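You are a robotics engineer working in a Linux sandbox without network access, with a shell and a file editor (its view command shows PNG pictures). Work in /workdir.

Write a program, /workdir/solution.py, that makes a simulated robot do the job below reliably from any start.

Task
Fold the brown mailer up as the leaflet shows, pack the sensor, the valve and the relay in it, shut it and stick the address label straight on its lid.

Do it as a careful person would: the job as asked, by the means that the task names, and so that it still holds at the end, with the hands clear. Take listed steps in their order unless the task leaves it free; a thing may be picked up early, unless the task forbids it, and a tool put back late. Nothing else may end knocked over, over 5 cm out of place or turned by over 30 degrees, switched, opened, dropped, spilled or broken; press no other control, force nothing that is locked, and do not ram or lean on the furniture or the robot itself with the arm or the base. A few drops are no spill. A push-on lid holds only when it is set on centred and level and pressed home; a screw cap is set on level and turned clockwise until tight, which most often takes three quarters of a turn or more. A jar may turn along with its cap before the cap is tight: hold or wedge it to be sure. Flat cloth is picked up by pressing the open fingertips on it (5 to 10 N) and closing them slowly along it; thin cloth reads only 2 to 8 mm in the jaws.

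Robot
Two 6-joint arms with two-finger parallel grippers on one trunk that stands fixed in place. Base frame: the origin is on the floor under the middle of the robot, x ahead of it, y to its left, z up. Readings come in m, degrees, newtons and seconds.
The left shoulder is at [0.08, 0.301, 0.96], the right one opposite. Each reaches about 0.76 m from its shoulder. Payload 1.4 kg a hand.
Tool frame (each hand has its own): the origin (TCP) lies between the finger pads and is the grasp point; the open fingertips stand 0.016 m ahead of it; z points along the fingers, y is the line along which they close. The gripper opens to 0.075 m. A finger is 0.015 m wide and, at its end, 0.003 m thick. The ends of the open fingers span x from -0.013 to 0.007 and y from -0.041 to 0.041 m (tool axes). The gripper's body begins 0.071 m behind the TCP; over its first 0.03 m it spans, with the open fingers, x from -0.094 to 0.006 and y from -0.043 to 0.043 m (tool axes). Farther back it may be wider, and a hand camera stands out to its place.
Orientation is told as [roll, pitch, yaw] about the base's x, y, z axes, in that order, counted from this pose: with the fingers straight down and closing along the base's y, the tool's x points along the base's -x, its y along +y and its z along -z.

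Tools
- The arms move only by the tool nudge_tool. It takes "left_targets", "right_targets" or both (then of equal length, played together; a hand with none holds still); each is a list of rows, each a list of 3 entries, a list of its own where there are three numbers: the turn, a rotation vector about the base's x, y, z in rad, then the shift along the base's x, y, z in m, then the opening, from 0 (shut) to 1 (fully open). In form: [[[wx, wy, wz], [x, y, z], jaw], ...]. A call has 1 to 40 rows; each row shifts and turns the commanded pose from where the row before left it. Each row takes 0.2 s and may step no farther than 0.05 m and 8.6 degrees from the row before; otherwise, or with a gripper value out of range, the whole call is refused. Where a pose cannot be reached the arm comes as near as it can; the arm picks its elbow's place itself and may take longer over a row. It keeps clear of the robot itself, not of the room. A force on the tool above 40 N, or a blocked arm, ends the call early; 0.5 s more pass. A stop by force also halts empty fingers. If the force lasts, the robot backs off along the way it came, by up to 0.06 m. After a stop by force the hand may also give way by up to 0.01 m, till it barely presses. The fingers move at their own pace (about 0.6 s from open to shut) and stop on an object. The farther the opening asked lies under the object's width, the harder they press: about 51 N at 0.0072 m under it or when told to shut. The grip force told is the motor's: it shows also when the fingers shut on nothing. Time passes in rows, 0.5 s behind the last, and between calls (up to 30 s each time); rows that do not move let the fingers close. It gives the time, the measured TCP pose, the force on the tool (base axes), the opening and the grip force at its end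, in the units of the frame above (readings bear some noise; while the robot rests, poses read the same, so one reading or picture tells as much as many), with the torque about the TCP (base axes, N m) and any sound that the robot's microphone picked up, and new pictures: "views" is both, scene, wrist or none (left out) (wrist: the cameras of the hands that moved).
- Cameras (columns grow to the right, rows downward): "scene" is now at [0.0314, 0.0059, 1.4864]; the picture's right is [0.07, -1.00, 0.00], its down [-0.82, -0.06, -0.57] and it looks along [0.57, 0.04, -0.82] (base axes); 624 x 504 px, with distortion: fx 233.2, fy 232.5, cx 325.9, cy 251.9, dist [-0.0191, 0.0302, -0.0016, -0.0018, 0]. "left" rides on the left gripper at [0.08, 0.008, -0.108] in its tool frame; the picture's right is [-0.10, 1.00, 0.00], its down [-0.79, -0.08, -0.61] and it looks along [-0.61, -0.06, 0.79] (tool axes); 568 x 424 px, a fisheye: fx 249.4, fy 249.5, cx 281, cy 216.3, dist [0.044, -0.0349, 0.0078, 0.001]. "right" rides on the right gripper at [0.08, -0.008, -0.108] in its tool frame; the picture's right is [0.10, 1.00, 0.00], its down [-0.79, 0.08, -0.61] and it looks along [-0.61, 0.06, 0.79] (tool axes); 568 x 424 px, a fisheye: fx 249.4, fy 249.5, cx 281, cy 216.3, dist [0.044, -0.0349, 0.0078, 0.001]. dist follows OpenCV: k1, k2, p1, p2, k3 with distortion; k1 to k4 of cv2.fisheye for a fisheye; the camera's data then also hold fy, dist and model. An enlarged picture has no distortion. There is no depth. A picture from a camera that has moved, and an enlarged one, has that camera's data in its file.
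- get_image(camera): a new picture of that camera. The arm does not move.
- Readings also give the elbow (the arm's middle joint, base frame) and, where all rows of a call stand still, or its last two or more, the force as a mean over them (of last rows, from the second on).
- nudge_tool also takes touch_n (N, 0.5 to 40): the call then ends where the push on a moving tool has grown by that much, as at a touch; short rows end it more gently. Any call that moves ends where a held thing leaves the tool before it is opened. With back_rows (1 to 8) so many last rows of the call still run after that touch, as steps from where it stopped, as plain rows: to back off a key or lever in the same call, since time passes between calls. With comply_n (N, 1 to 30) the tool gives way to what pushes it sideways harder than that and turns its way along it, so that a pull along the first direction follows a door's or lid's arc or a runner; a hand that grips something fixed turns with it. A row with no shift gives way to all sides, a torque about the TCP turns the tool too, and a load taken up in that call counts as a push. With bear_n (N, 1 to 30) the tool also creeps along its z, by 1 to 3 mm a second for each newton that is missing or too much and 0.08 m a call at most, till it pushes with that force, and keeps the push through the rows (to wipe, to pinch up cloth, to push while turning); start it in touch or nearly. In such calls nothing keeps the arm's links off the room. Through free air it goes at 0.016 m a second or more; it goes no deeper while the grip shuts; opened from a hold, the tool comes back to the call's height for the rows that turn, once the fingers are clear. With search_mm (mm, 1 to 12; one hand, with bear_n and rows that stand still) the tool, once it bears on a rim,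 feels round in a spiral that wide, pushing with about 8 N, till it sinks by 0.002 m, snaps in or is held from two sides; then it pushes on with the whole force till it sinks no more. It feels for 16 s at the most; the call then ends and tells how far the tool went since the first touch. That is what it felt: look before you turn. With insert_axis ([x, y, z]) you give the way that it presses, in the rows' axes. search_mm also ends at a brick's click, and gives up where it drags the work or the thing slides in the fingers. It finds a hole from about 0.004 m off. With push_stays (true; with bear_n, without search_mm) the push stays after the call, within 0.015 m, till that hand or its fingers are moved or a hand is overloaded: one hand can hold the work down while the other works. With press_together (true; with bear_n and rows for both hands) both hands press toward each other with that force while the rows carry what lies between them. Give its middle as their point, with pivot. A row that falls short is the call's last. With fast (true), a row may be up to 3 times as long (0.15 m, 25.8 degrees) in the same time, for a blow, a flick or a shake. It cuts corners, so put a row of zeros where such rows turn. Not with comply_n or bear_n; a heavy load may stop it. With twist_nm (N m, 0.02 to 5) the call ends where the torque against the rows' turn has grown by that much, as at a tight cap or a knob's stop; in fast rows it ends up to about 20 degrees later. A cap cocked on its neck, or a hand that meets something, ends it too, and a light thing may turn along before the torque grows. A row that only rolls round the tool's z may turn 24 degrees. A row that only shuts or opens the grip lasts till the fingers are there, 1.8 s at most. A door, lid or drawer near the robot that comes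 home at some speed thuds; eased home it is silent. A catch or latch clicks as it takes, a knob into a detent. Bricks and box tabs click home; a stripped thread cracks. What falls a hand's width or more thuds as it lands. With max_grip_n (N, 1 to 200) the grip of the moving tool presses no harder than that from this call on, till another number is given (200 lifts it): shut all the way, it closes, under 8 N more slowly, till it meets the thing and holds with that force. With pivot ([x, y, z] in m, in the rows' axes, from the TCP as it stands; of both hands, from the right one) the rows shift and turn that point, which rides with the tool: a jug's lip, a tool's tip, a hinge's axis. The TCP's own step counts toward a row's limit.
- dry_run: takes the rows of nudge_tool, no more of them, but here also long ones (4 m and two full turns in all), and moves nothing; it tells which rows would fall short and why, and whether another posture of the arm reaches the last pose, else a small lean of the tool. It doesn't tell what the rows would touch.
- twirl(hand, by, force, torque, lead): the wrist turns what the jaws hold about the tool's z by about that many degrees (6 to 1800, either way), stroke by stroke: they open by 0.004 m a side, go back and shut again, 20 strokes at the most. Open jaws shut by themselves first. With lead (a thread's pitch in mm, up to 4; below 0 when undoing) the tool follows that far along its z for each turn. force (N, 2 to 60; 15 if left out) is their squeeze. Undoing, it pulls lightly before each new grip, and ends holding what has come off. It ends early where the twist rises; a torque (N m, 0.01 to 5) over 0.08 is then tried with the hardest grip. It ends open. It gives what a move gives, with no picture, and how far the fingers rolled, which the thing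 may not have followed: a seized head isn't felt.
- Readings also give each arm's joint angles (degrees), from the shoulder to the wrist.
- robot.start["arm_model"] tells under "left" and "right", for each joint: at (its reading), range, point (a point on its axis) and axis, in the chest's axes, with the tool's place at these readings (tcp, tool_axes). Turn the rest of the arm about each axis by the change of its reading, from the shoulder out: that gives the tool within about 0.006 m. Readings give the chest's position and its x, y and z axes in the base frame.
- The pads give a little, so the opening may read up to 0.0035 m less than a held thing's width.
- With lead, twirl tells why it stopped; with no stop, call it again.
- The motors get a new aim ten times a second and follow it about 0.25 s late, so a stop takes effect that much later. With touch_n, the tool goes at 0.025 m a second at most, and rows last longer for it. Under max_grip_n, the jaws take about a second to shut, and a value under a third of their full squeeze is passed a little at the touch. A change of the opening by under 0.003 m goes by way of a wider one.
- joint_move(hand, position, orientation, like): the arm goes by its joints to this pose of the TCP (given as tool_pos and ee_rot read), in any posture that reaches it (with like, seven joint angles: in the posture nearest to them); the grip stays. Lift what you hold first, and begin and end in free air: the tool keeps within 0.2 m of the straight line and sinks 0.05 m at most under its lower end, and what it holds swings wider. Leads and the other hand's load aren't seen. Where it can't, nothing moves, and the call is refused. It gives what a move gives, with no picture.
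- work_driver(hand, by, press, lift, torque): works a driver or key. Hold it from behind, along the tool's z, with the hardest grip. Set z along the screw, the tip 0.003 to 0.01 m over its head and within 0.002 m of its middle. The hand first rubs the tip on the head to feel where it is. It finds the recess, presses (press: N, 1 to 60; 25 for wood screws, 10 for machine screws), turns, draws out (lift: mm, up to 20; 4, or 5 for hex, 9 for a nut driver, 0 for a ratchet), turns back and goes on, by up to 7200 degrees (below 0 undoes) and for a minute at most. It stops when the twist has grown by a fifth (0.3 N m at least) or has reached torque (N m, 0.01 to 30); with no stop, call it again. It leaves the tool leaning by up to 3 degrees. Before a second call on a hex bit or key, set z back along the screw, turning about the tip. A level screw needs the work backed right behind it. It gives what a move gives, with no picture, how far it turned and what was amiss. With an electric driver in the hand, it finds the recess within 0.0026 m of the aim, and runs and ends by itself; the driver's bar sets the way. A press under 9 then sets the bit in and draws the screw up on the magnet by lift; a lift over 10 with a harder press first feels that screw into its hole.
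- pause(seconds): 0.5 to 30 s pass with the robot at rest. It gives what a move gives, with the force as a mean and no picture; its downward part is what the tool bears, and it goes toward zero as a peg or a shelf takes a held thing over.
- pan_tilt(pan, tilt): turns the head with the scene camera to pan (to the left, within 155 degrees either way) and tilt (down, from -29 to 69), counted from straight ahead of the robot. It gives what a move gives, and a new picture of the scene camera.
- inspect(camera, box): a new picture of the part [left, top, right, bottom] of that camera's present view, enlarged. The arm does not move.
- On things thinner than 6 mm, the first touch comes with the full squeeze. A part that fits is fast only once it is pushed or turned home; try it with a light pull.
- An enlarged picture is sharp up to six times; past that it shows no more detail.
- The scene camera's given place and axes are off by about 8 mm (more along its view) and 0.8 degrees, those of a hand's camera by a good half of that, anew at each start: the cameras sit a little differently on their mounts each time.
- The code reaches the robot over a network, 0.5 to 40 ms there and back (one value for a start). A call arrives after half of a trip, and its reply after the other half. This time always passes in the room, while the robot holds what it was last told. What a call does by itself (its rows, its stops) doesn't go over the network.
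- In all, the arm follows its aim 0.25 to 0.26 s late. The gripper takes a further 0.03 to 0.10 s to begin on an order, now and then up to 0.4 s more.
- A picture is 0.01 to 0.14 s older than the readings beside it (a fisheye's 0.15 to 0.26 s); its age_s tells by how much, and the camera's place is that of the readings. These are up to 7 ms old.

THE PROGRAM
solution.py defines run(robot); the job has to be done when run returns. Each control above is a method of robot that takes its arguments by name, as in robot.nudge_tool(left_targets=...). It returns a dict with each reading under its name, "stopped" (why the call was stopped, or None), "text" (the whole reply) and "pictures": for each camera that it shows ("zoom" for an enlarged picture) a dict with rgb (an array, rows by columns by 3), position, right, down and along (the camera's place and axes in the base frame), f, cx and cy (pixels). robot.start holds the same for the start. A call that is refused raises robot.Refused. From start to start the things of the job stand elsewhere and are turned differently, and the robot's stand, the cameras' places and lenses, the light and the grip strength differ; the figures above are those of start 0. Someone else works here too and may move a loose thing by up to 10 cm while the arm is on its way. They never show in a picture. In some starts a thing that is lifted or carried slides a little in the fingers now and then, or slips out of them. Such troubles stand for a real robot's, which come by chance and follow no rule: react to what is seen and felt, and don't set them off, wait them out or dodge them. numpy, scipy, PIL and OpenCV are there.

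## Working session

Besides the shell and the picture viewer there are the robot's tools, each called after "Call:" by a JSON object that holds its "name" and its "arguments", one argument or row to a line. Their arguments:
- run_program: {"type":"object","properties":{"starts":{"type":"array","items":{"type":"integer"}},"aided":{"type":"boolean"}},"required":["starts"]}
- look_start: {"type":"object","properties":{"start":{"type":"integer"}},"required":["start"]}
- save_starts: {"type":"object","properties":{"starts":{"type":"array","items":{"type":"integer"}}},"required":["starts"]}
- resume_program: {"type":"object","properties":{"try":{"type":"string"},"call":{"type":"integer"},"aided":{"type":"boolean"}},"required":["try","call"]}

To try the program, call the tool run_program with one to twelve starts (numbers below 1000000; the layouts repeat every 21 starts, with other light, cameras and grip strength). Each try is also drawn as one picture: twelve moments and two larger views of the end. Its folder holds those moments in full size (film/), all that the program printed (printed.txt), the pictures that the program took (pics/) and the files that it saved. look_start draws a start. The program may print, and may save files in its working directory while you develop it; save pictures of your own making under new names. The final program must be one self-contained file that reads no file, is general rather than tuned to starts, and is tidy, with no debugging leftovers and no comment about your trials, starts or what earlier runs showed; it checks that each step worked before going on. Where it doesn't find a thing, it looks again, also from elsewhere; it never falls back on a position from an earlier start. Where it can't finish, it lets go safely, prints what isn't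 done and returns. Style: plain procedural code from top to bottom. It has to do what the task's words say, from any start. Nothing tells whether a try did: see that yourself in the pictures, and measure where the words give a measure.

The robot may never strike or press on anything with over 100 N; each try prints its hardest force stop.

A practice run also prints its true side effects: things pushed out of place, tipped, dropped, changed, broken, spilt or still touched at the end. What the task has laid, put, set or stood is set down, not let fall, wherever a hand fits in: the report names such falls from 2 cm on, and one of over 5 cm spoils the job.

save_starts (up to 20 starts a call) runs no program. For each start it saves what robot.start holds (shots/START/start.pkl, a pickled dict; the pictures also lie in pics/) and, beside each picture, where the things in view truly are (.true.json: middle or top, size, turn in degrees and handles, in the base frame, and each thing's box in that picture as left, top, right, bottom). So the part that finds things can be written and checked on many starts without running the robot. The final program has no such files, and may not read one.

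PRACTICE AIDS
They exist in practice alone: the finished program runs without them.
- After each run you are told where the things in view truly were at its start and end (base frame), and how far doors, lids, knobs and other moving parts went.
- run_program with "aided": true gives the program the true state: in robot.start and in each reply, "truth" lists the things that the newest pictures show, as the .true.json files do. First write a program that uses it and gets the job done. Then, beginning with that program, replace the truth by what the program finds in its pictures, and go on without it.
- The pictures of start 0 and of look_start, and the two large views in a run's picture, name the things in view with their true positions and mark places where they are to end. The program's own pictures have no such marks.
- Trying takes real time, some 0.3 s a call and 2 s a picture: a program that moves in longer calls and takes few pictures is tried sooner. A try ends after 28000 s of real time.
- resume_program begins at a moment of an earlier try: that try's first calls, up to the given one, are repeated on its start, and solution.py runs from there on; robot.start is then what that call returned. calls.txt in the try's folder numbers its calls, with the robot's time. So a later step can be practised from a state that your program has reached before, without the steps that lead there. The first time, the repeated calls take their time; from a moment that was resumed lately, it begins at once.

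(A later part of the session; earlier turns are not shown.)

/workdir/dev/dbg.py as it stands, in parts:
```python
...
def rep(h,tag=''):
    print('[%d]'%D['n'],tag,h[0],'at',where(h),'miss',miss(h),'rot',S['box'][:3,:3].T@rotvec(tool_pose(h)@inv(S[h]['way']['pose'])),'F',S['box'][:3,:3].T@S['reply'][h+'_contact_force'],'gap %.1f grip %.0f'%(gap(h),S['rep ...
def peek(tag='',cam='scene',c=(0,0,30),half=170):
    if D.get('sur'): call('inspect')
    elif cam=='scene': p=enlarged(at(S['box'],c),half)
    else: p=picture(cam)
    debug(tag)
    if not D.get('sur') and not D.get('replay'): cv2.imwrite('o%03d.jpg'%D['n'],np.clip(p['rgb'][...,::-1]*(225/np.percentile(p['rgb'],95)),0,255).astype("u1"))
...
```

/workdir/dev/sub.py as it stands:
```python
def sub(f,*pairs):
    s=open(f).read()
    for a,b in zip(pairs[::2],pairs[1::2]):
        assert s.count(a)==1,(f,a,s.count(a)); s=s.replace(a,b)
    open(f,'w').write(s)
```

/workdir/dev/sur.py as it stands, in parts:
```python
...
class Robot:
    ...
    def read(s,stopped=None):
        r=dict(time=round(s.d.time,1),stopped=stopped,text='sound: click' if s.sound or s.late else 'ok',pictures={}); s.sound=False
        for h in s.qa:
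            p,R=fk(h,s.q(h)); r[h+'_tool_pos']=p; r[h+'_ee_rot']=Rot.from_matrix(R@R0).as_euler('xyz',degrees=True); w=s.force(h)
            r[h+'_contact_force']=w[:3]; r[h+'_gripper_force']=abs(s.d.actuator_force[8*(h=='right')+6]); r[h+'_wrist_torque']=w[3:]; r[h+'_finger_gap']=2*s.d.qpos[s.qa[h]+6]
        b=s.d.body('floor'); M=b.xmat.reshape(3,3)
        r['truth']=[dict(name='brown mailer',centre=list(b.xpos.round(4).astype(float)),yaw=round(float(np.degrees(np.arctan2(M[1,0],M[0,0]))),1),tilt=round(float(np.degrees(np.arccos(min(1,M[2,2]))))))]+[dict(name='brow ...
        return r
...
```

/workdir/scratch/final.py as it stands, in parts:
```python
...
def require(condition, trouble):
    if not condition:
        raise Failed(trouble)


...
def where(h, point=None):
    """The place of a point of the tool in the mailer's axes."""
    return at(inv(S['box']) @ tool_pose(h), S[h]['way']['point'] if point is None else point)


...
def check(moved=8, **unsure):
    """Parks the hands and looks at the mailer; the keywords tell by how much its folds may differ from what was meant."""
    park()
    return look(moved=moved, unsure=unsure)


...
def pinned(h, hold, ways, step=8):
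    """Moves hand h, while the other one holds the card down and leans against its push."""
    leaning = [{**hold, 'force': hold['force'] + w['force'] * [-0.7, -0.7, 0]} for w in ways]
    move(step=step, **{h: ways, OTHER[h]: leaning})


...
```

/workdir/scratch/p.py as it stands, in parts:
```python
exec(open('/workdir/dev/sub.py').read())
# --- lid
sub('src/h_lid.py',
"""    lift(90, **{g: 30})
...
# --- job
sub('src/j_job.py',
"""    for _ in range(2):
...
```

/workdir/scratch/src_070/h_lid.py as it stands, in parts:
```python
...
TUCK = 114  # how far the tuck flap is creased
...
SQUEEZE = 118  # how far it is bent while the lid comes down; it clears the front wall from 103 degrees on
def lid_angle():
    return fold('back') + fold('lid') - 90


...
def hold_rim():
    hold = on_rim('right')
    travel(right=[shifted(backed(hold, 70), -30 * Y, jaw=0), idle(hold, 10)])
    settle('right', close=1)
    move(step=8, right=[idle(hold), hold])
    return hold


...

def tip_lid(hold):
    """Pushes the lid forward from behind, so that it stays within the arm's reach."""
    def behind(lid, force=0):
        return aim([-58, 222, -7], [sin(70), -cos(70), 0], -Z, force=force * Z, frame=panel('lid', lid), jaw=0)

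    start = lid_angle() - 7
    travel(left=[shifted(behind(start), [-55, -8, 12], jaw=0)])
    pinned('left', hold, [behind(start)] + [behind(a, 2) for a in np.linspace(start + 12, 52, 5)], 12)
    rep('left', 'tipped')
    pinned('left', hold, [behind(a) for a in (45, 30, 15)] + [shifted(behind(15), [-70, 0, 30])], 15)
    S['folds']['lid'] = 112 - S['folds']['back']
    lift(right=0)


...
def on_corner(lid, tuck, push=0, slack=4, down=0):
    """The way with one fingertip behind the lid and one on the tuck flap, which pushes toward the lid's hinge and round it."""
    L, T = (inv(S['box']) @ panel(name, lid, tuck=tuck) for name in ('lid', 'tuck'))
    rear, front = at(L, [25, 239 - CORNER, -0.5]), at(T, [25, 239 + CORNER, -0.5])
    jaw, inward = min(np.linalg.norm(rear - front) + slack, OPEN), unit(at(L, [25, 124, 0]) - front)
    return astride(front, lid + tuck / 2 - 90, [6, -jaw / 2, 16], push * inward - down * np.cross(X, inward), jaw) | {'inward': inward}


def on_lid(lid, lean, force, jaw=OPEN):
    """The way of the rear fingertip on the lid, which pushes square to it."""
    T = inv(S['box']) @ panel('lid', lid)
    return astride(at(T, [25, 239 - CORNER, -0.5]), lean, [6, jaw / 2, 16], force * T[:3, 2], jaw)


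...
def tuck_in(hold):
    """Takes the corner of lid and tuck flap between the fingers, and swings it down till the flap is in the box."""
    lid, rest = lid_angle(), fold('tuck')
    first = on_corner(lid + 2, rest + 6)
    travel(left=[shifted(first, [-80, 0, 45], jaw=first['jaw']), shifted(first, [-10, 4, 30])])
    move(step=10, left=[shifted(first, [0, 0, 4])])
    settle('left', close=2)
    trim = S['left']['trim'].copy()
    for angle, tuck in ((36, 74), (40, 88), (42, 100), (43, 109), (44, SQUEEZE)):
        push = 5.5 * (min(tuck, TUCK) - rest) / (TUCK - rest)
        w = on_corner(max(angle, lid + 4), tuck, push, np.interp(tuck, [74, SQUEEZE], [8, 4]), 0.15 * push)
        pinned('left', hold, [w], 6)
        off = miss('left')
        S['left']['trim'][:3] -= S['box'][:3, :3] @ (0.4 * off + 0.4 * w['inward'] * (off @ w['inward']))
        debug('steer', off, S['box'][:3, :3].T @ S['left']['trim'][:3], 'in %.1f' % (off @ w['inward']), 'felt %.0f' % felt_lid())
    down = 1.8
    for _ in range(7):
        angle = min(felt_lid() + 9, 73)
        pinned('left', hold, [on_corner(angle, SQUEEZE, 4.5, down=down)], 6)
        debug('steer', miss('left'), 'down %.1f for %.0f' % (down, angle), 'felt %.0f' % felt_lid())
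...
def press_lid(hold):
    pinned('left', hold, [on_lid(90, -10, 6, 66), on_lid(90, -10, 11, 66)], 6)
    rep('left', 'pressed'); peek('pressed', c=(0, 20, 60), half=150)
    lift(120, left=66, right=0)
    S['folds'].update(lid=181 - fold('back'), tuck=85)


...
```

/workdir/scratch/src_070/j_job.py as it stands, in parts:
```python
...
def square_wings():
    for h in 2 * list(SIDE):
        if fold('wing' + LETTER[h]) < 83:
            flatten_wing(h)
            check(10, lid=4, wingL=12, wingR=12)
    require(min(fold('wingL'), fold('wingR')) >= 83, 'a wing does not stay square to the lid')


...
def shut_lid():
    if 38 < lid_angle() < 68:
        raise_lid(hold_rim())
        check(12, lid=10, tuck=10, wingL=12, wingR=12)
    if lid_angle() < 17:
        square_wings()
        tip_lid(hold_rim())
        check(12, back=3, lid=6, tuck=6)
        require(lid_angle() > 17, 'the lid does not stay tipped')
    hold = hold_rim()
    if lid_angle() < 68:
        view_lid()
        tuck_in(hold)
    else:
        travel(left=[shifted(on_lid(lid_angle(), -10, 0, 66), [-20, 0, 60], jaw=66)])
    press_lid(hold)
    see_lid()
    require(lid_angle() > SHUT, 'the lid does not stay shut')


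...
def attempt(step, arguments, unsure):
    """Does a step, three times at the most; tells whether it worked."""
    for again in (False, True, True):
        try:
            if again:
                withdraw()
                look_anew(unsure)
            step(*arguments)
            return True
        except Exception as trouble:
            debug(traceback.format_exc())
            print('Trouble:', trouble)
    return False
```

```bash
cd /workdir && cat dev/lab.py; python3 dev/lab.py 069; python3 dev/lab.py 070; for k in 58 48; do awk '/CHECKPOINT 19/{f=1} f' runs/070_start$k/dbg.txt | cut -c1-260; done
```

```text
import sys,glob,re
for d in sorted(sum([glob.glob('/workdir/runs/%s_start*'%p) for p in sys.argv[1:]],[])):
    t=open(d+'/dbg.txt').read()
    m=re.findall(r'\] \(array\(\[(.*?)\]\), (.*?), (\d+)\)',t); h=re.findall(r'in hand (None|\[.*?\])',t); l=re.findall(r'The label lies.*',t)
    if m: print(d.split('/')[-1],m[-1],h,l)
069_start23 ('17., -0., 65.', '0.0', '2') ['[-2.3  6.3 -4.3]'] ['The label lies 6 mm and 0.7 degrees off its place.']
069_start27 ('21.1, -0.5, 66. ', '-2.0', '2') ['[ 8.3  4.2 -2.3]'] ['The label lies 5 mm and 1.7 degrees off its place.']
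069_start29 ('23.9,  1.7, 65. ', '1.0', '2') ['[-3.7  5.6 -5.7]'] ['The label lies 6 mm and 1.7 degrees off its place.']
069_start32 ('28.9,  3.5, 66. ', '2.0', '2') ['[-13.4   4.8  -6.2]'] ['The label lies 12 mm and 2.1 degrees off its place.']
069_start33 ('17.9, 12.8, 66. ', '0.0', '2') ['None'] ['The label lies 6 mm and 0.3 degrees off its place.']
069_start39 (' 7. , -0.5, 66. ', '1.0', '2') ['[ 11.7  10.7 -10.1]'] ['The label lies 12 mm and 0.9 degrees off its place.']
069_start42 ('19.2,  5.3, 66. ', '0.0', '2') ['[-7.9  9.9 -7.5]'] ['The label lies 3 mm and 0.5 degrees off its place.']
069_start55 ('20., -1., 66.', '1.0', '2') ['[-4.   5.4 -5.2]'] ['The label lies 3 mm and 0.8 degrees off its place.']
070_start26 ('21.9,  2.2, 65. ', '1.0', '2') ['[-1.7  4.5 -5.9]'] ['The label lies 6 mm and 0.8 degrees off its place.']
070_start34 ('14.,  2., 65.', '0.0', '2') ['[-4.4  5.4 -3.6]'] ['The label lies 5 mm and 0.5 degrees off its place.']
070_start44 ('15., -1., 66.', '1.0', '2') ['[-5.5  7.6 -8.5]'] ['The label lies 3 mm and 1.2 degrees off its place.']
070_start48 ('29. ,  0.5, 66. ', '-1.0', '2') ['[ 5.3  5.1 -4.7]'] ['The label lies 11 mm and 0.5 degrees off its place.']
070_start52 ('25.7,  4.8, 66. ', '0.0', '2') ['[-0.2  4.3 -5.3]'] ['The label lies 9 mm and 0.1 degrees off its place.']
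070_start54 ('17.2,  3.1, 65. ', '0.0', '2') ['[ 6.9  7.9 -4.3]'] ['The label lies 4 mm and 0.3 degrees off its place.']
070_start56 ('17.1,  2.4, 65. ', '1.0', '2') ['[-16.    2.3  -2.9]'] ['The label lies 4 mm and 0.7 degrees off its place.']
070_start58 ('11.6, 16.1, 66. ', '1.0', '2') ['[-10.6   5.   -5.5]'] ['The label lies 12 mm and 0.8 degrees off its place.']
070_start60 ('13. , -0.3, 66. ', '1.0', '2') ['[-3.1  4.5 -1.3]'] ['The label lies 6 mm and 0.5 degrees off its place.']
070_start63 (' 8.1,  3.9, 65. ', '0.0', '2') ['[-11.    9.6  -9.5]'] ['The label lies 9 mm and 0.0 degrees off its place.']
070_start67 ('17.4,  7.1, 66. ', '0.0', '2') ['[-6.1  9.4 -7.3]'] ['The label lies 3 mm and 0.4 degrees off its place.']
CHECKPOINT 19 call 421 t 792.0
   done: shutting the lid
[422] label [384.2  -9.8 808. ] -12.2 [-15.3   0.   -0.    0.   -0.   -8.3] 11 | Lwalltop=88 Lfrontear=90 Rwalltop=86 Louter=90 Rfrontear=90 Linner=92 Router=90 Llidwing=89 Rinner=93 box[ 4. -3.  1.] y-1 t0
[425] label [ 537.8 -223.6  815. ] -24.0 [-2.7 -1.8  0.  -0.  -0.   0. ] 71 | Lwalltop=88 Lfrontear=90 Louter=90 Linner=92 Llidwing=89 Lbackear=90 front=90 tuckflap=83 lid=96 box[ 4. -3.  1.] y-1 t0
[425] pinch (np.float64(72.5), (0, -1), 39, 39) | Lwalltop=88 Lfrontear=90 Louter=90 Linner=92 Llidwing=89 Lbackear=90 front=90 tuckflap=83 lid=96 box[ 4. -3.  1.] y-1 t0
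[428] label [ 530.7 -227.4  820.3] -25.2 [-5.  -6.4  5.3  0.2 -1.  -1.2] 80 | Rwalltop=86 Router=90 Rlidwing=92 Rinner=93 lid=96 back=86 tuckflap=83 front=90 Lwalltop=88 Llidwing=89 Linner=92 Louter=90 Lfrontear=90 box[ 4. -3.  1.] y-1 t0
[432]  r at [211.1 129.3  90.4] miss [-3.2 10.  10.1] rot [ 1.6  0.8 -0.4] F [ 1.1 -0.7  3.2] gap 0.1 grip 51
[436] label [ 530.7 -227.4  820.3] -25.2 [0. 0. 0. 0. 0. 0.] 0 | Rwalltop=86 Router=90 Rlidwing=92 Rinner=93 lid=96 back=86 tuckflap=83 front=90 Lwalltop=88 Llidwing=89 Linner=92 Louter=90 Lfrontear=90 box[ 4. -3.  1.] y-1 t0
[437] look  [-0. -0. -0.] {} 0.81 | Rwalltop=86 Router=90 Rlidwing=92 Rinner=93 lid=96 back=86 tuckflap=83 front=90 Lwalltop=88 Llidwing=89 Linner=92 Louter=90 Lfrontear=90 box[ 4. -3.  1.] y-1 t0
[441]  r at [ 11.2   2.  132.4] miss [-0.2 -0.4  0.4] rot [-0.8  0.2 -0.5] F [ 2.2 -1.7 -0.6] gap 0.1 grip 51
[443] look left [ 1.  -0.5 -0.1] [ 0.1  0.2 -0.2  0.  -0.   0.1] 0.9 | lid=96 Rwalltop=86 tuckflap=83 front=90 Lwalltop=88 Rlidwing=92 back=86 Rinner=93 Llidwing=89 Router=90 Linner=92 Louter=90 Lfrontear=90 box[ 4. -3.  1.] y-1 t0
[443] label [419.6  -2.7 850.1] -3.8 [ 7.4 10.6 -0.1 -0.4 -0.2  0.1] 26 | lid=96 Rwalltop=86 tuckflap=83 front=90 Lwalltop=88 Rlidwing=92 back=86 Rinner=93 Llidwing=89 Router=90 Linner=92 Louter=90 Lfrontear=90 box[ 3. -2.  1.] y-1 t0
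[443] in hand [-10.6   5.   -5.5] [-0.6 -1.   0. ] (array([  6.4,  29.7, 102. ]), 2.0, 46) | lid=96 Rwalltop=86 tuckflap=83 front=90 Lwalltop=88 Rlidwing=92 back=86 Rinner=93 Llidwing=89 Router=90 Linner=92 Louter=90 Lfrontear=90 box[ 3. -2.  1.] y-1 t0
[445]  r at [ 10.2 -20.8  85.7] miss [-0.2  2.8  5.7] rot [-0.   0.9 -0.7] F [-0.9  0.7  0.8] gap 0.1 grip 52
[446] laid | lid=96 tuckflap=83 front=90 Rwalltop=86 Rlidwing=92 Rinner=93 Router=90 back=86 Lwalltop=88 Llidwing=89 Linner=92 Lfrontear=90 Rbackear=90 Louter=90 Lbackear=90
[466] lid 88.0 | Lwalltop=88 Llidwing=89 Louter=90 Linner=92 Lfrontear=90 Lbackear=90 lid=98 tuckflap=81 front=90 back=84 Rwalltop=86 Rlidwing=91 Rinner=93 Rbackear=90 box[ 4. -2.  1.] y-1 t0
[468] look left [-0.6  0.9  0.5] [-0.1 -0.  -0.  -0.2  0.2 -0.1] 0.94 | Lwalltop=88 Llidwing=89 Louter=90 Linner=92 Lfrontear=90 Lbackear=90 lid=98 tuckflap=81 front=90 back=84 Rwalltop=86 Rlidwing=91 Rinner=93 Rbackear=90 box[ 4. -2.  1.] y-1 t0
[468] lid 87.39636616412935 85.81176854260283 85.0 | Lwalltop=88 Llidwing=89 Louter=90 Linner=92 Lfrontear=90 Lbackear=90 lid=98 tuckflap=81 front=90 back=84 Rwalltop=86 Rlidwing=91 Rinner=93 Rbackear=90 box[ 5. -3.  1.] y-1 t0
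[470] look  [ 0.  -1.4 -0.5] {} 0.72 | Lwalltop=88 Lfrontear=90 Rwalltop=86 Louter=90 Linner=92 Llidwing=89 Router=90 Rinner=93 Lbackear=90 Rlidwing=91 front=90 tuckflap=81 lid=98 box[ 5. -3.  1.] y-1 t0
[471] label [411.  -6. 808.] -3.2 [10.   6.   0.  -0.  -0.   0.8] 60 | Lwalltop=88 Lfrontear=90 Rwalltop=86 Louter=90 Linner=92 Rfrontear=90 Llidwing=89 Router=90 Rinner=93 Lbackear=90 Rlidwing=91 Rbackear=90 front=90 box[ 5. -2.  1.] y-1 t0
[472] end | Lwalltop=88 Lfrontear=90 Rwalltop=86 Louter=90 Linner=92 Rfrontear=90 Llidwing=89 Router=90 Rinner=93 Lbackear=90 Rlidwing=91 Rbackear=90 front=90 box[ 5. -2.  1.] y-1 t0
[472] (array([11.6, 16.1, 66. ]), 1.0, 2) | Lwalltop=88 Lfrontear=90 Rwalltop=86 Louter=90 Linner=92 Rfrontear=90 Llidwing=89 Router=90 Rinner=93 Lbackear=90 Rlidwing=91 Rbackear=90 front=90 box[ 5. -2.  1.] y-1 t0
The label lies 12 mm and 0.8 degrees off its place.
CHECKPOINT 20 call 472 t 897.5
   done: the label
CHECKPOINT 19 call 499 t 940.8
   done: shutting the lid
[500] label [390.6 -39.7 808. ] -2.5 [-12.8   0.   -0.   -0.   -0.    0.1] 20 | Rwalltop=85 Rfrontear=90 Router=90 Rinner=94 Rlidwing=91 Rbackear=90 Lwalltop=86 Lfrontear=90 Louter=90 box[-4.  1.  1.] y2 t0
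[503] label [ 559.7 -386.5  815. ] 5.4 [-2.5 -1.2  0.  -0.  -0.  -0.6] 80 | Lwalltop=86 Lfrontear=90 Louter=90 Linner=94 Llidwing=89 Lbackear=90 Rwalltop=85 Rfrontear=90 box[-4.  1.  1.] y2 t0
[503] pinch (np.float64(80.0), (0, -1), 24, 39) | Lwalltop=86 Lfrontear=90 Louter=90 Linner=94 Llidwing=89 Lbackear=90 Rwalltop=85 Rfrontear=90 box[-4.  1.  1.] y2 t0
[506] label [ 562.  -393.3  821.4] 6.4 [ 1.7 -7.   6.4 -0.3 -1.1  1. ] 77 | Rwalltop=85 Router=90 Rinner=94 Rfrontear=90 lid=96 back=87 Lwalltop=86 Lfrontear=90 Louter=90 tuckflap=84 Linner=94 front=84 box[-4.  1.  1.] y2 t0
[510]  r at [368.1 146.9  81. ] miss [-0.1  0.4 -0.4] rot [ 0.1 -0.6 -0.3] F [ 0.3 -2.1  2.2] gap 0.2 grip 54
[514] label [ 566.  -395.3  821.8] -0.8 [ 3.8 -2.5  0.3  0.1 -0.  -7.2] 5 | Rwalltop=85 Router=90 Rinner=94 Rfrontear=90 lid=96 back=87 Lwalltop=86 Lfrontear=90 Louter=90 tuckflap=84 Linner=94 front=84 box[-4.  1.  1.] y2 t0
[515] look  [0.1 0.  0. ] {} 0.78 | Rwalltop=85 Router=90 Rinner=94 Rlidwing=91 Rfrontear=90 lid=96 back=87 Lwalltop=86 Lfrontear=90 Louter=90 tuckflap=84 Linner=94 front=84 box[-4.  1.  1.] y2 t0
[519]  r at [ 18.2  -3.8 136.8] miss [ 0.2  0.  -0.1] rot [-0.9 -1.   0.1] F [ 2.9 -1.3  0.2] gap 0.1 grip 54
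[521] look left [-1.2 -0.  -0.2] [-0.  -0.3 -0.1 -0.3 -0.2  0.3] 0.88 | lid=96 Rwalltop=85 Rlidwing=91 tuckflap=84 front=84 Rinner=94 Rfrontear=90 Router=90 back=87 Lwalltop=86 Llidwing=89 Linner=94 Lfrontear=90 Louter=90 box[-4.  1.  1.] y2 t0
[521] label [422.7 -45.2 850.4] -3.3 [ 6.9 -5.   0.5 -0.  -0.1 -0.3] 33 | lid=96 Rwalltop=85 Rlidwing=91 tuckflap=84 front=84 Rinner=94 Rfrontear=90 Router=90 back=87 Lwalltop=86 Llidwing=89 Linner=94 Lfrontear=90 Louter=90 box[-3.  1.  1.] y2 t0
[521] in hand [ 5.3  5.1 -4.7] [-0.   1.2  0. ] (array([ 24.6,  20.4, 110. ]), 0.0, 46) | lid=96 Rwalltop=85 Rlidwing=91 tuckflap=84 front=84 Rinner=94 Rfrontear=90 Router=90 back=87 Lwalltop=86 Llidwing=89 Linner=94 Lfrontear=90 Louter=90 box[-3.  1.  1.] y2 
[523]  r at [ 19.3 -31.7  81.4] miss [0.  0.2 1.4] rot [-0.3 -0.7  0. ] F [0.2 1.8 1.8] gap 0.1 grip 54
[524] laid | lid=95 tuckflap=84 front=84 Rwalltop=85 Rfrontear=90 Rlidwing=91 Rinner=94 Router=90 Rbackear=90 back=87 Lwalltop=86 Llidwing=89 Linner=94 Louter=90 Lbackear=90
[544] lid 88.0 | Lwalltop=87 Llidwing=89 Louter=90 Linner=92 Lbackear=90 Lfrontear=90 lid=96 tuckflap=83 back=86 front=84 Rwalltop=85 Rlidwing=91 Rinner=94 Rbackear=90 box[-3.  1.  1.] y2 t0
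[546] look left [-0.6 -1.5  0. ] [ 0.1 -0.   0.4 -0.5  0.   0.1] 0.87 | Lwalltop=87 Llidwing=89 Louter=90 Linner=92 Lbackear=90 Lfrontear=90 lid=96 tuckflap=83 back=86 front=84 Rwalltop=85 Rlidwing=91 Rinner=94 Rbackear=90 box[-3.  1.  1.] y2 t0
[546] lid 89.11872894906165 86.68362491951214 85.0 | Lwalltop=87 Llidwing=89 Louter=90 Linner=92 Lbackear=90 Lfrontear=90 lid=96 tuckflap=83 back=86 front=84 Rwalltop=85 Rlidwing=91 Rinner=94 Rbackear=90 box[-3.  3.  1.] y2 t0
[548] look  [2.2 1.1 0.1] {} 0.81 | Rwalltop=85 Rfrontear=90 Router=90 Rinner=94 Rlidwing=91 Lwalltop=87 Lfrontear=90 Louter=90 Linner=92 Llidwing=89 front=84 tuckflap=83 lid=96 box[-3.  3.  1.] y2 t0
[549] label [400.4 -51.1 808. ] -3.2 [ -3.2 -10.5   0.    0.   -0.   -0.5] 74 | Rwalltop=85 Rfrontear=90 Router=90 Rinner=94 Rlidwing=91 Rbackear=90 Lwalltop=87 Lfrontear=90 Louter=90 Linner=92 Llidwing=89 Lbackear=90 front=84 box[-5.  2.  1.] y2 t0
[550] end | Rwalltop=85 Rfrontear=90 Router=90 Rinner=94 Rlidwing=91 Rbackear=90 Lwalltop=87 Lfrontear=90 Louter=90 Linner=92 Llidwing=89 Lbackear=90 front=84 box[-5.  2.  1.] y2 t0
[550] (array([29. ,  0.5, 66. ]), -1.0, 2) | Rwalltop=85 Rfrontear=90 Router=90 Rinner=94 Rlidwing=91 Rbackear=90 Lwalltop=87 Lfrontear=90 Louter=90 Linner=92 Llidwing=89 Lbackear=90 front=84 box[-5.  2.  1.] y2 t0
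The label lies 11 mm and 0.5 degrees off its place.
CHECKPOINT 20 call 550 t 1049.9
   done: the label
```

```bash
cd /workdir && cat > scratch/p1.py <<'EOF'
exec(open('/workdir/dev/sub.py').read())
sub('src/h_lid.py',
"""    for angle, tuck in ((36, 74), (40, 88), (42, 100), (43, 109), (44, SQUEEZE)):
        push = 5.5 * (min(tuck, TUCK) - rest) / (TUCK - rest)
        w = on_corner(max(angle, lid + 4), tuck, push, np.interp(tuck, [74, SQUEEZE], [8, 4]), 0.15 * push)
""",
"""    for angle, tuck in ((42, 59), (50, 72), (50, 88), (48, 101), (46, 110), (45, SQUEEZE)):  # the fingertip does not slip on this way
        push = 5.5 * max(min(tuck, TUCK) - rest, 0) / (TUCK - rest)
        w = on_corner(angle, tuck, push, np.interp(tuck, [74, SQUEEZE], [8, 4]), 0.8)
""",
"""    pinned('left', hold, [on_lid(90, -10, 6, 66), on_lid(90, -10, 11, 66)], 6)
    rep('left', 'pressed'); peek('pressed', c=(0, 20, 60), half=150)
""",
"""    for force in (11, 17):
        pinned('left', hold, [on_lid(90, -10, 6, 66), on_lid(90, -10, force, 66)], 6)
        rep('left', 'pressed')
        if where('left')[2] < 67:
            break
""",
"def tip_lid(hold):","def tip_lid(hold, angle=52):",
"np.linspace(start + 12, 52, 5)","np.linspace(start + 12, angle, 5)")
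sub('src/j_job.py',
"""    if lid_angle() < 17:
        square_wings()
        tip_lid(hold_rim())
        check(12, back=3, lid=6, tuck=6)
        require(lid_angle() > 17, 'the lid does not stay tipped')
""",
"""    for angle in (52, 58):
        if lid_angle() < 16:
            square_wings()
            tip_lid(hold_rim(), angle)
            check(12, back=3, lid=6, tuck=6)
    require(lid_angle() > 12, 'the lid does not stay tipped')
""",
"three times at the most","four times at the most","(False, True, True)","(False, True, True, True)")
EOF
python3 scratch/p1.py && python3 dev/final.py scratch/final.py; cat dev/head.txt; cat dev/final.py
```

```text
2326 lines; long: [1405, 1432, 1452, 1673, 1768, 1771, 1783]
"""Folds the mailer, packs the valve, the relay and the sensor in it, shuts it and sticks the address label on its lid.

The cameras fit a model of the mailer's panels to what they see. That gives its pose, its folds and the true places of the
hands; after each step it tells whether the step has worked. The steps are listed in STEPS, near the end.
"""
"Builds the final solution.py from src, without the debugging calls."
import ast,glob,re,sys
src=''.join(open(f).read() for f in sorted(glob.glob('/workdir/src/[a-z]_*.py')))
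DROP={'debug','peek','rep','checkpoint'}
lines=src.split('\n'); tree=ast.parse(src); cut={}
def isdrop(n): return isinstance(n,ast.Expr) and isinstance(n.value,ast.Call) and isinstance(n.value.func,ast.Name) and n.value.func.id in DROP
stmts=[n for n in ast.walk(tree) if isinstance(n,ast.stmt)]
for n in stmts:
    if isdrop(n):
        same=[m for m in stmts if m.lineno==n.lineno and not isdrop(m)]
        assert not same,lines[n.lineno-1]
        for l in range(n.lineno,n.end_lineno+1): cut[l-1]=1
out='\n'.join(l for i,l in enumerate(lines) if i not in cut)
out=re.sub(r'\n{4,}','\n\n\n',out).rstrip()+'\n'
out=open('/workdir/dev/head.txt').read()+out
tree=ast.parse(out)
names=[n.id for n in ast.walk(tree) if isinstance(n,ast.Name) and isinstance(n.ctx,ast.Load)]
for n in tree.body:
    t=[n.name] if isinstance(n,(ast.FunctionDef,ast.ClassDef)) else [x.id for a in n.targets for x in ast.walk(a) if isinstance(x,ast.Name)] if isinstance(n,ast.Assign) else []
    for x in t:
        if x not in names and x!='run': print('unused',x)
for w in ('truth','traceback','debug','peek','open(','pickle'):
    if w in out: print('LEFT:',w)
long=[i+1 for i,l in enumerate(out.split('\n')) if len(l)>140]
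print(len(out.split('\n')),'lines; long:',long)
open(sys.argv[1] if len(sys.argv)>1 else '/workdir/solution.py','w').write(out)
```

```bash
cd /workdir && cat src/f_fold.py
```

```text
# ---------------------------------------------------------------- creasing the flat blank

OTHER = {'left': 'right', 'right': 'left'}
LETTER = {'left': 'L', 'right': 'R'}


def park():
    travel(**{h: [parked(h)] for h in SIDE})


def check(moved=8, **unsure):
    """Parks the hands and looks at the mailer; the keywords tell by how much its folds may differ from what was meant."""
    park()
    return look(moved=moved, unsure=unsure)


def fold(name):
    return S['folds'].get(name, 0)


def lift(height=70, **jaws):
    """Takes the load off the named hands, sets their jaws, and raises them."""
    ways = {h: shifted(S[h]['way'], force=np.zeros(3)) for h in jaws}
    move(**{h: [w] + [{**w, 'jaw': jaws[h]}] * (3 if abs(jaws[h] - S[h]['jaw']) > 3 else 0) + [shifted(w, height * Z)]
            for h, w in ways.items()})


def stretch(h, x, y):
    """How far the fingers have to slant ahead, as a tangent, for the hand to reach down to a place on the mailer."""
    return np.clip((np.linalg.norm(at(S['box'], [x, y, 0])[:2] - [60, 300 * SIDE[h]]) - 490) / 170, 0, 0.6)


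def crease(h, hinge, out, closing, length, force, slant):
    """A flap that hand h folds: a point of its hinge, the way to its free edge, the force that it takes there,
    and how the fingers slant along the hinge."""
    return dict(h=h, hinge=np.array([*hinge, CARD / 2]), out=out, closing=closing, length=length, force=force, slant=slant)


def on_flap(c, angle, inset=0, push=0, turning=0, drop=0, lean=4.5, jaw=OPEN):
    """The way that puts the outer finger's pad under a flap at an angle, pushing toward its hinge and round it."""
    out = c['out']
    along, normal = out * cos(angle) + Z * sin(angle), Z * cos(angle) - out * sin(angle)
    place = c['hinge'] + (c['length'] - inset) * along - CARD / 2 * normal - drop * Z
    slant = c['slant'] * (1 + 0.75 * np.clip((angle - 10) / 50, 0, 1))
    sign = out @ c['closing']
    return aim(place, -out * sin(lean) - Z * cos(lean) + slant, sign * (out * cos(lean) - Z * sin(lean)),
               [min(5, 30 * np.linalg.norm(slant)), sign * jaw / 2, 16], turning * normal - push * along, jaw=jaw)


def pin(h, x, y, lean, ahead=0, force=16):
    """The way of shut fingers that hold the card down."""
    return aim([x, y, CARD + 1], [SIDE[h] * sin(lean), ahead, -cos(lean)], -X, force=-force * Z, jaw=0)


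def idle(w, up=0, **more):
    """The same way without its force, and higher."""
    return shifted(w, up * Z, np.zeros(3), **more)


def pinned(h, hold, ways, step=8):
    """Moves hand h, while the other one holds the card down and leans against its push."""
    leaning = [{**hold, 'force': hold['force'] + w['force'] * [-0.7, -0.7, 0]} for w in ways]
    move(step=step, **{h: ways, OTHER[h]: leaning})


def set_down(h, w, hold, jaw=0, height=80):
    """Brings hand h close over its way w, and the other one to its hold, which it comes to with that opening."""
    g = OTHER[h]
    travel(**{h: [idle(w, height, jaw=w['jaw']), idle(w, 25)], g: [idle(hold, height, jaw=jaw), idle(hold, 30)]})
    before = S['box']
    look(h)
    w, hold = ({**v, 'pose': S['box'] @ inv(before) @ v['pose']} for v in (w, hold))
    move(step=6, **{h: [idle(w, 8)], g: [idle(hold)] + [idle(hold, jaw=0)] * (3 if jaw else 0) + [hold]})
    settle(h, close=1.2)
    return hold


def catch_edge(c, hold):
    """Lifts a flat flap by the friction of one pad on its edge, far enough for it to stay off the table."""
    h, force, start = c['h'], c['force'], on_flap(c, 0, -6)
    pinned(h, hold, [start, shifted(start, force=-5 * Z), on_flap(c, 0, -6, 1, -3), on_flap(c, 0, 0, 3, -3), on_flap(c, 0, 0, 7, -5)], 4)
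    debug('in', miss(h))
    for angle, share in ((0, -0.55), (5, 0.17), (15, 0.45), (30, 0.72)):
        pinned(h, hold, [on_flap(c, angle, 0, 7, share * force)], 5)
    pinned(h, hold, [on_flap(c, 40, 0, 7, force), on_flap(c, 50, 0, 7, force)], 7)
    debug('catch', miss(h))
    pinned(h, hold, [on_flap(c, 50), on_flap(c, 35, -6), on_flap(c, 15, -10)], 12)


def swept(c, angle, effort=1, jaw=24):
    """The way of the finger that takes a flap round: under its edge at first, then on its outer face."""
    t = np.clip((angle - 45) / 40, 0, 1)
    drop = min(12, c['length'] * sin(min(angle, 90)) - 1.5) * (1 - t)
    return on_flap(c, angle, 13 * t, effort * (3.5 - 2.8 * t), effort * c['force'] * (1 + 0.15 * t), drop, 18,
                   OPEN + t * (jaw - OPEN))


def sweep(c, rest, top):
    """The ways that take a flap from where it rests to an angle."""
    under = swept(c, rest, 0)
    ways = [shifted(under, 10 * c['out'], jaw=under['jaw']), shifted(under, force=-2.5 * c['out'])]
    ways += [swept(c, a) for a in np.linspace(rest + 12, min(top, 168), int((top - rest) / 13))]
    return ways + [on_flap(c, 172, 10, -0.5 * c['force'], 4 + 2.5 * c['force'], 0, 18, 24)] * (top == 180)


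def let_go(c, top, bottom):
    return [swept(c, a, 0) for a in range(top, bottom - 1, -15)]


def crease_back_ear(h):
    """Gets a back ear off the table or, where it is so already, folds it over."""
    s = SIDE[h]
    ear = crease(h, (-90 * s, 85), -s * X, -X, 54, 2.6, 0.7 * stretch(h, -50 * s, 85) * Y)
    rest = fold('back_ear' + LETTER[h])
    hold = set_down(h, on_flap(ear, 0, -6) if rest < 13 else sweep(ear, rest, 180)[0],
                    pin(OTHER[h], 38 * s, 85, 17, max(0.45, stretch(OTHER[h], 35 * s, 90)), 14))
    if rest < 13:
        catch_edge(ear, hold)
    else:
        pinned(h, hold, sweep(ear, rest, 180), 9)
        pinned(h, hold, let_go(ear, 160, 70), 14)
    lift(**{h: S[h]['jaw'], OTHER[h]: 0})
    S['folds']['back_ear' + LETTER[h]] = 20 if rest < 13 else 90


def wall_frame(wall, angle):
    """The mailer's axes, turned along with the front or the back wall."""
    t = 1 if wall == 'back' else -1
    return S['box'] @ turn(t * X, angle, np.array([0, 59 * t, CARD / 2]))


def start_front_crease():
    """Pins the front wall and tilts the rest of the blank up by an ear: the wall then stays off the table."""
    grasp, hold = aim([-90, 85, 25], stretch('left', -75, 95) * Y - Z, -X), pin('right', 35, -71, 12, force=20)
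    travel(left=[idle(grasp, 70, jaw=40)], right=[idle(hold, 90, jaw=0), idle(hold, 20)])
    move(step=10, left=[grasp], right=[idle(hold), hold])
    move(rest=2, left=[{**grasp, 'jaw': 0}])
    debug('pinch', gap('left'), miss('left'))
    require(gap('left') > 0.8, 'the fingers have missed the ear')

    def tilted(angle, force):
        T = wall_frame('front', -angle) @ inv(S['box'])
        return {**grasp, 'pose': T @ grasp['pose'], 'force': T[:3, 2] * force}

    move(step=12, left=[tilted(a, min(3.2, a / 4)) for a in (12, 24, 38)])
    debug('tilted', miss('left'))
    move(step=15, left=[tilted(24, 0), tilted(12, 0), tilted(6, 0), tilted(0, -1)],
         right=[shifted(hold, force=-8 * Z), idle(hold), idle(hold, 10), idle(hold, 25)])
    lift(left=40, right=0)
    S['folds']['front'] = 12


def crease_front():
    x = 63 * (S['box'][1, 3] > 100)
    wall = crease('left', (x - 38, -59), -Y, Y, 65, 4.5, 0.4 * X)
    rest = fold('front')
    hold = set_down('left', sweep(wall, rest, 180)[0], pin('right', x + 15, -18, 50))
    if rest < 35:
        pinned('left', hold, sweep(wall, rest, 90) + let_go(wall, 80, 35))
    far = pin('right', min(x + 22, 78), 30, 50)
    move(step=10, right=[idle(hold), idle(hold, 15), idle(far, 15), idle(far), far])
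    ways = sweep(wall, max(rest, 40), 180)
    pinned('left', far, ways)
    debug('178', miss('left'))
    if miss('left')[1] < -5:
        S['left']['trim'][:3] -= 0.7 * (miss('left')[1] + 3) * S['box'][:3, 1]
        pinned('left', far, ways[-3:])
        debug('178b', miss('left'))
        S['left']['trim'] = np.zeros(6)
    pinned('left', far, let_go(wall, 165, 60), 12)
    lift(left=S['left']['jaw'], right=0)
    S['folds'].update(front=86, front_earL=-39, front_earR=-39)


def crease_front_ear(h):
    """Pushes a front ear round till it lies on the wall, which the other hand holds."""
    s = SIDE[h]

    def behind(angle, force):
        along, normal = -s * X * cos(angle) + Y * sin(angle), s * X * sin(angle) + Y * cos(angle)
        return aim([-90 * s, -60, 38] + 35 * along - 7 * normal, [0.3 * s, 0.02, -1] + 0.3 * normal, -X, force=force * normal, jaw=0)

    rest = int(fold('front_ear' + LETTER[h]))
    hold = aim([55 * s, -61, 40], [-0.45 * s, 0, -1], -s * Y, force=-12 * Z, jaw=0)
    hold = set_down(h, behind(rest - 30, 0), hold, jaw=40)
    pinned(h, hold, [behind(rest - 30, 0), behind(rest, 1)] + [behind(a, 3) for a in range(rest + 20, 165, 15)] + [behind(175, 6)], 9)
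    debug('ear', miss(h))
    pinned(h, hold, [behind(a, 0) for a in range(160, 59, -20)], 14)
    lift(**{h: 0, OTHER[h]: 30})
    S['folds']['front_ear' + LETTER[h]] = 90


# ---------------------------------------------------------------- rolling the side walls

def rolling(h, angle, effort=1):
    """The way of the finger that takes a side flap up (to 90) and its inner wall over and down (to 270).

    The other finger comes down behind the outer wall.
    """
    out = -SIDE[h] * X

    def toward(a):
        return out * cos(a) + Z * sin(a)

    rise, over = min(angle, 90), max(angle - 90, 0)
    place = (93 * out + CARD / 2 * Z + 65.5 * toward(rise) + 6.5 * toward(rise + over / 2) + 44 * toward(angle)
             - np.interp(angle, [18, 35, 55], [14, 8, 2.5]) * toward(angle + 90) + 22 * Y)
    lean = np.interp(angle, [55, 90, 150, 180, 225, 245], [50, 32, 30, 22, 6, -6])
    jaw = np.interp(angle, [85, 135, 180, 200, 225, 250, 270], [0, 60, 58, 50, 40, 24, 12])
    force = (np.interp(angle, [85, 105, 200, 240], [2, 4.5, 4.5, 2]) * toward(angle + 90)
             - np.interp(angle, [30, 90, 130, 170], [0.5, 2, 1, 0]) * toward(angle))
    force = force if angle < 190 else force * Z
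    return aim(place, -out * sin(lean) - Z * cos(lean) + np.interp(angle, [20, 70], [0.4, 0.9]) * Y,
               SIDE[h] * (out * cos(lean) - Z * sin(lean)),
               [0, -SIDE[h] * (jaw / 2 + np.interp(angle, [150, 210], [2.5, 0])), 16], effort * force, jaw=jaw)


def crease_side(h):
    """Gets a pad under a side flap while the other hand lifts the mailer by its front wall, and creases the flap.

    Returns the way of that other hand, which still holds the wall.
    """
    s, g = SIDE[h], OTHER[h]

    def under(angle, force):
        along, normal = -s * X * cos(angle) + Z * sin(angle), s * X * sin(angle) + Z * cos(angle)
        lean, jaw = np.interp(angle, [40, 90], [50, 30]), np.interp(angle, [45, 85], [OPEN, 45])
        return aim([-93 * s, -15, 0] + 131 * along, [s * sin(lean), np.interp(angle, [15, 60], [0.15, 0.5]), -cos(lean)], -X,
                   [0, s * jaw / 2, -8], force * (normal - 0.25 * along), jaw=jaw)

    beside = shifted(under(14, 0), -34 * s * X, jaw=OPEN)
    hold = set_down(h, beside, aim([42 * s, -61, 38], [-0.7 * s, 0, -1], -s * Y, force=-2 * Z, jaw=0), jaw=36)
    move(step=14, **{h: [beside, under(14, 0)], g: [idle(hold, 56)] * 2})
    hold = shifted(hold, force=-14 * Z)
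    move(step=10, **{h: [under(14, 0.5), under(14, 1.2), under(14, 1.4)], g: [idle(hold, 25), idle(hold), hold]})
    debug('down')
    pinned(h, hold, [under(a, 2) for a in range(22, 93, 10)], 12)
    debug('up', miss(h))
    pinned(h, hold, [under(a, 0) for a in (80, 60, 45, 30)] + [shifted(under(30, 0), [-75 * s, 0, 20])], 20)
    S['folds']['outer' + LETTER[h]] = 42
    return hold


def on_back_ear(h, angle, lean, force=(0, 0, 0)):
    """The way that pinches a back ear while its wall stands at an angle."""
    place = at(inv(S['box']) @ wall_frame('back', angle), [-90 * SIDE[h], 100, 27])
    return aim(place, [0, sin(lean), -cos(lean)], -X, force=force, jaw=0)


def raise_back(h):
    """Stands the back wall up by its ear, in several goes, and returns the way that holds it so."""
    g = OTHER[h]

    def hold(up=0, force=0):
        return shifted(pin(g, 35 * SIDE[h], -10, 18, 0.5), up * Z, -force * Z, jaw=0)

    def steepest(angle):
        return next((a for a in range(-2, 30, 2) if margin(h, idle(on_back_ear(h, angle, a), 15)['pose']) > 3
                     and joints_for(h, on_back_ear(h, angle, a)['pose'])[2] - S[h]['offsets'][2] > 40), 30)

    S['folds']['floor'] = 0
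    travel(**{h: [idle(on_back_ear(h, fold('back'), 12), 80, jaw=36)], g: [hold(150), hold(40)]})
    approach(g, [hold(40), hold(15)])
    move(step=12, **{g: [hold(), hold(force=8)]})
    for _ in range(8):
        move(step=12, **{h: [idle(on_back_ear(h, fold('back'), steepest(fold('back'))), 12, jaw=36)]})
        look(moved=4, unsure={'back': 5}, needed=False)
        if where(g)[1] < -18:
            move(step=6, **{g: [idle(S[g]['way']), hold(3), hold(force=8)]})
        rest, lean = fold('back'), steepest(fold('back'))
        grasp = on_back_ear(h, rest, lean)
        move(step=12, **{h: [idle(grasp)]})
        settle(h, close=2.5, tries=2)
        move(rest=2, **{h: [grasp]})
        require(gap(h) > 0.8, 'the fingers have missed the ear')
        S[h]['trim'] = np.zeros(6)
        spin = min(56 - lean, 87 - rest)
        ways = [on_back_ear(h, rest + a, lean + a, -6 * Z) for a in np.linspace(0, spin, 6)]
        move(step=8, **{h: ways})
        rep(h, 'raised')
        S['folds']['back'] = rest + spin
        look(moved=4, unsure={'back': 5}, needed=False)
        lean += spin
        if lean + 87 - fold('back') < 59:
            break
        move(step=15, **{h: [idle(w) for w in ways[-2:1:-1]] + [idle(ways[2], jaw=36)] * 2})
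        S['folds']['back'] = 0.56 * fold('back') - 13
    lift(140, **{g: 0})
    travel(**{g: [parked(g)]})
    for least in (85, 85, 85, 83.5):
        lean = min(lean + 87 - fold('back'), 62)
        S['folds']['back'] = 87
        held = on_back_ear(h, 87, lean, -9 * Z)
        move(step=8, **{h: [held]})
        look(moved=4, unsure={'back': 4})
        if see_fold('front', [front_edge(g)], FRONT_ANGLES) and fold('front') < least - 2:
            push_front_wall(g)
        elif least < fold('back') < 177 - least:
            return held
    raise Failed('the front and back walls do not stand up')


def push_front_wall(h):
    """Pushes the front wall upright where it leans out."""
    def before(y, force=0):
        return aim([-50 * SIDE[h], y, 48], [0.45 * SIDE[h], 0, -1], SIDE[h] * Y, force=force * Y, jaw=0)

    travel(**{h: [idle(before(-100), 90, jaw=0), before(-100)]})
    approach(h, [before(-100), before(-88)])
    move(step=6, **{h: [before(-63, 1.5), before(-100)]})
    lift(110, **{h: 0})
    travel(**{h: [parked(h)]})
    S['folds']['front'] = 90


def roll_side(h, hold):
    """Stands a creased side flap up, turns its inner wall over and down, and squeezes it till the tabs click."""
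    beside = shifted(rolling(h, 28, 0), -25 * SIDE[h] * X, jaw=0)
    travel(**{h: [shifted(beside, [-20 * SIDE[h], 0, 90], jaw=0), beside]})
    pinned(h, hold, [rolling(h, 28, 0)] + [rolling(h, a, np.clip((a - 40) / 45, 0.1, 1)) for a in range(36, 91, 9)], 12)
    debug('up', miss(h))
    pinned(h, hold, [rolling(h, a) for a in range(105, 181, 15)], 10)
    debug('level', miss(h))
    pinned(h, hold, [rolling(h, a) for a in range(195, 241, 15)], 8)
    debug('down', miss(h), gap(h)); peek('down')
    pinned(h, hold, [rolling(h, a) for a in (250, 260, 270)], 6)
    seat_tabs(h)
    lift(90, **{h: 36})
    lift(90, **{OTHER[h]: 36})
    S['folds'].update({name + LETTER[h]: 90 for name in ('outer', 'top', 'inner')})


def seat_tabs(h):
    """Squeezes a rolled wall, then slides down it till the palm presses its tabs home."""
    def astride(z, inward, force=0, jaw=0):
        w = aim([-89.5 * SIDE[h], 25, z], [-SIDE[h] * sin(inward), 1, -cos(inward)],
                [-cos(inward), 0, SIDE[h] * sin(inward)], force=-force * Z, jaw=jaw)
        return {**w, 'point': np.array([7, 0, -55.0])}

    for inward in (4, 10, 10):
        if inward > 4:
            move(step=10, **{h: [astride(22, inward, jaw=28)] * 2})
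        move(step=6, rest=4, **{h: [astride(26, inward)]})
        rep(h, 'squeezed'); debug('')
        if gap(h) < 11:
            move(step=6, rest=1, options=dict(max_grip_n=8), **{h: [astride(26, -2)]})
            move(step=6, rest=2, **{h: [astride(14, -2, 8), astride(14, -2, 20)]})
            rep(h, 'pressed'); debug('')
        move(step=10, options=dict(max_grip_n=200), **{h: [astride(20, -2, jaw=gap(h) + 4)]})
        if S['clicks'] > 1:
            return


def press_side(h):
    """Presses a rolled wall down from above."""
    top = aim([-87.5 * SIDE[h], -5, 69], 0.35 * Y - Z, SIDE[h] * Y, jaw=0)
    above = shifted(top, [-30 * SIDE[h], -30, 70], jaw=0)
    travel(**{h: [above, shifted(top, 12 * Z)]})
    settle(h, close=1)
    move(step=6, rest=2, **{h: [shifted(top, force=-3 * Z), shifted(top, force=-20 * Z)]})
    move(step=15, **{h: [idle(top), idle(top, 15), above]})
```

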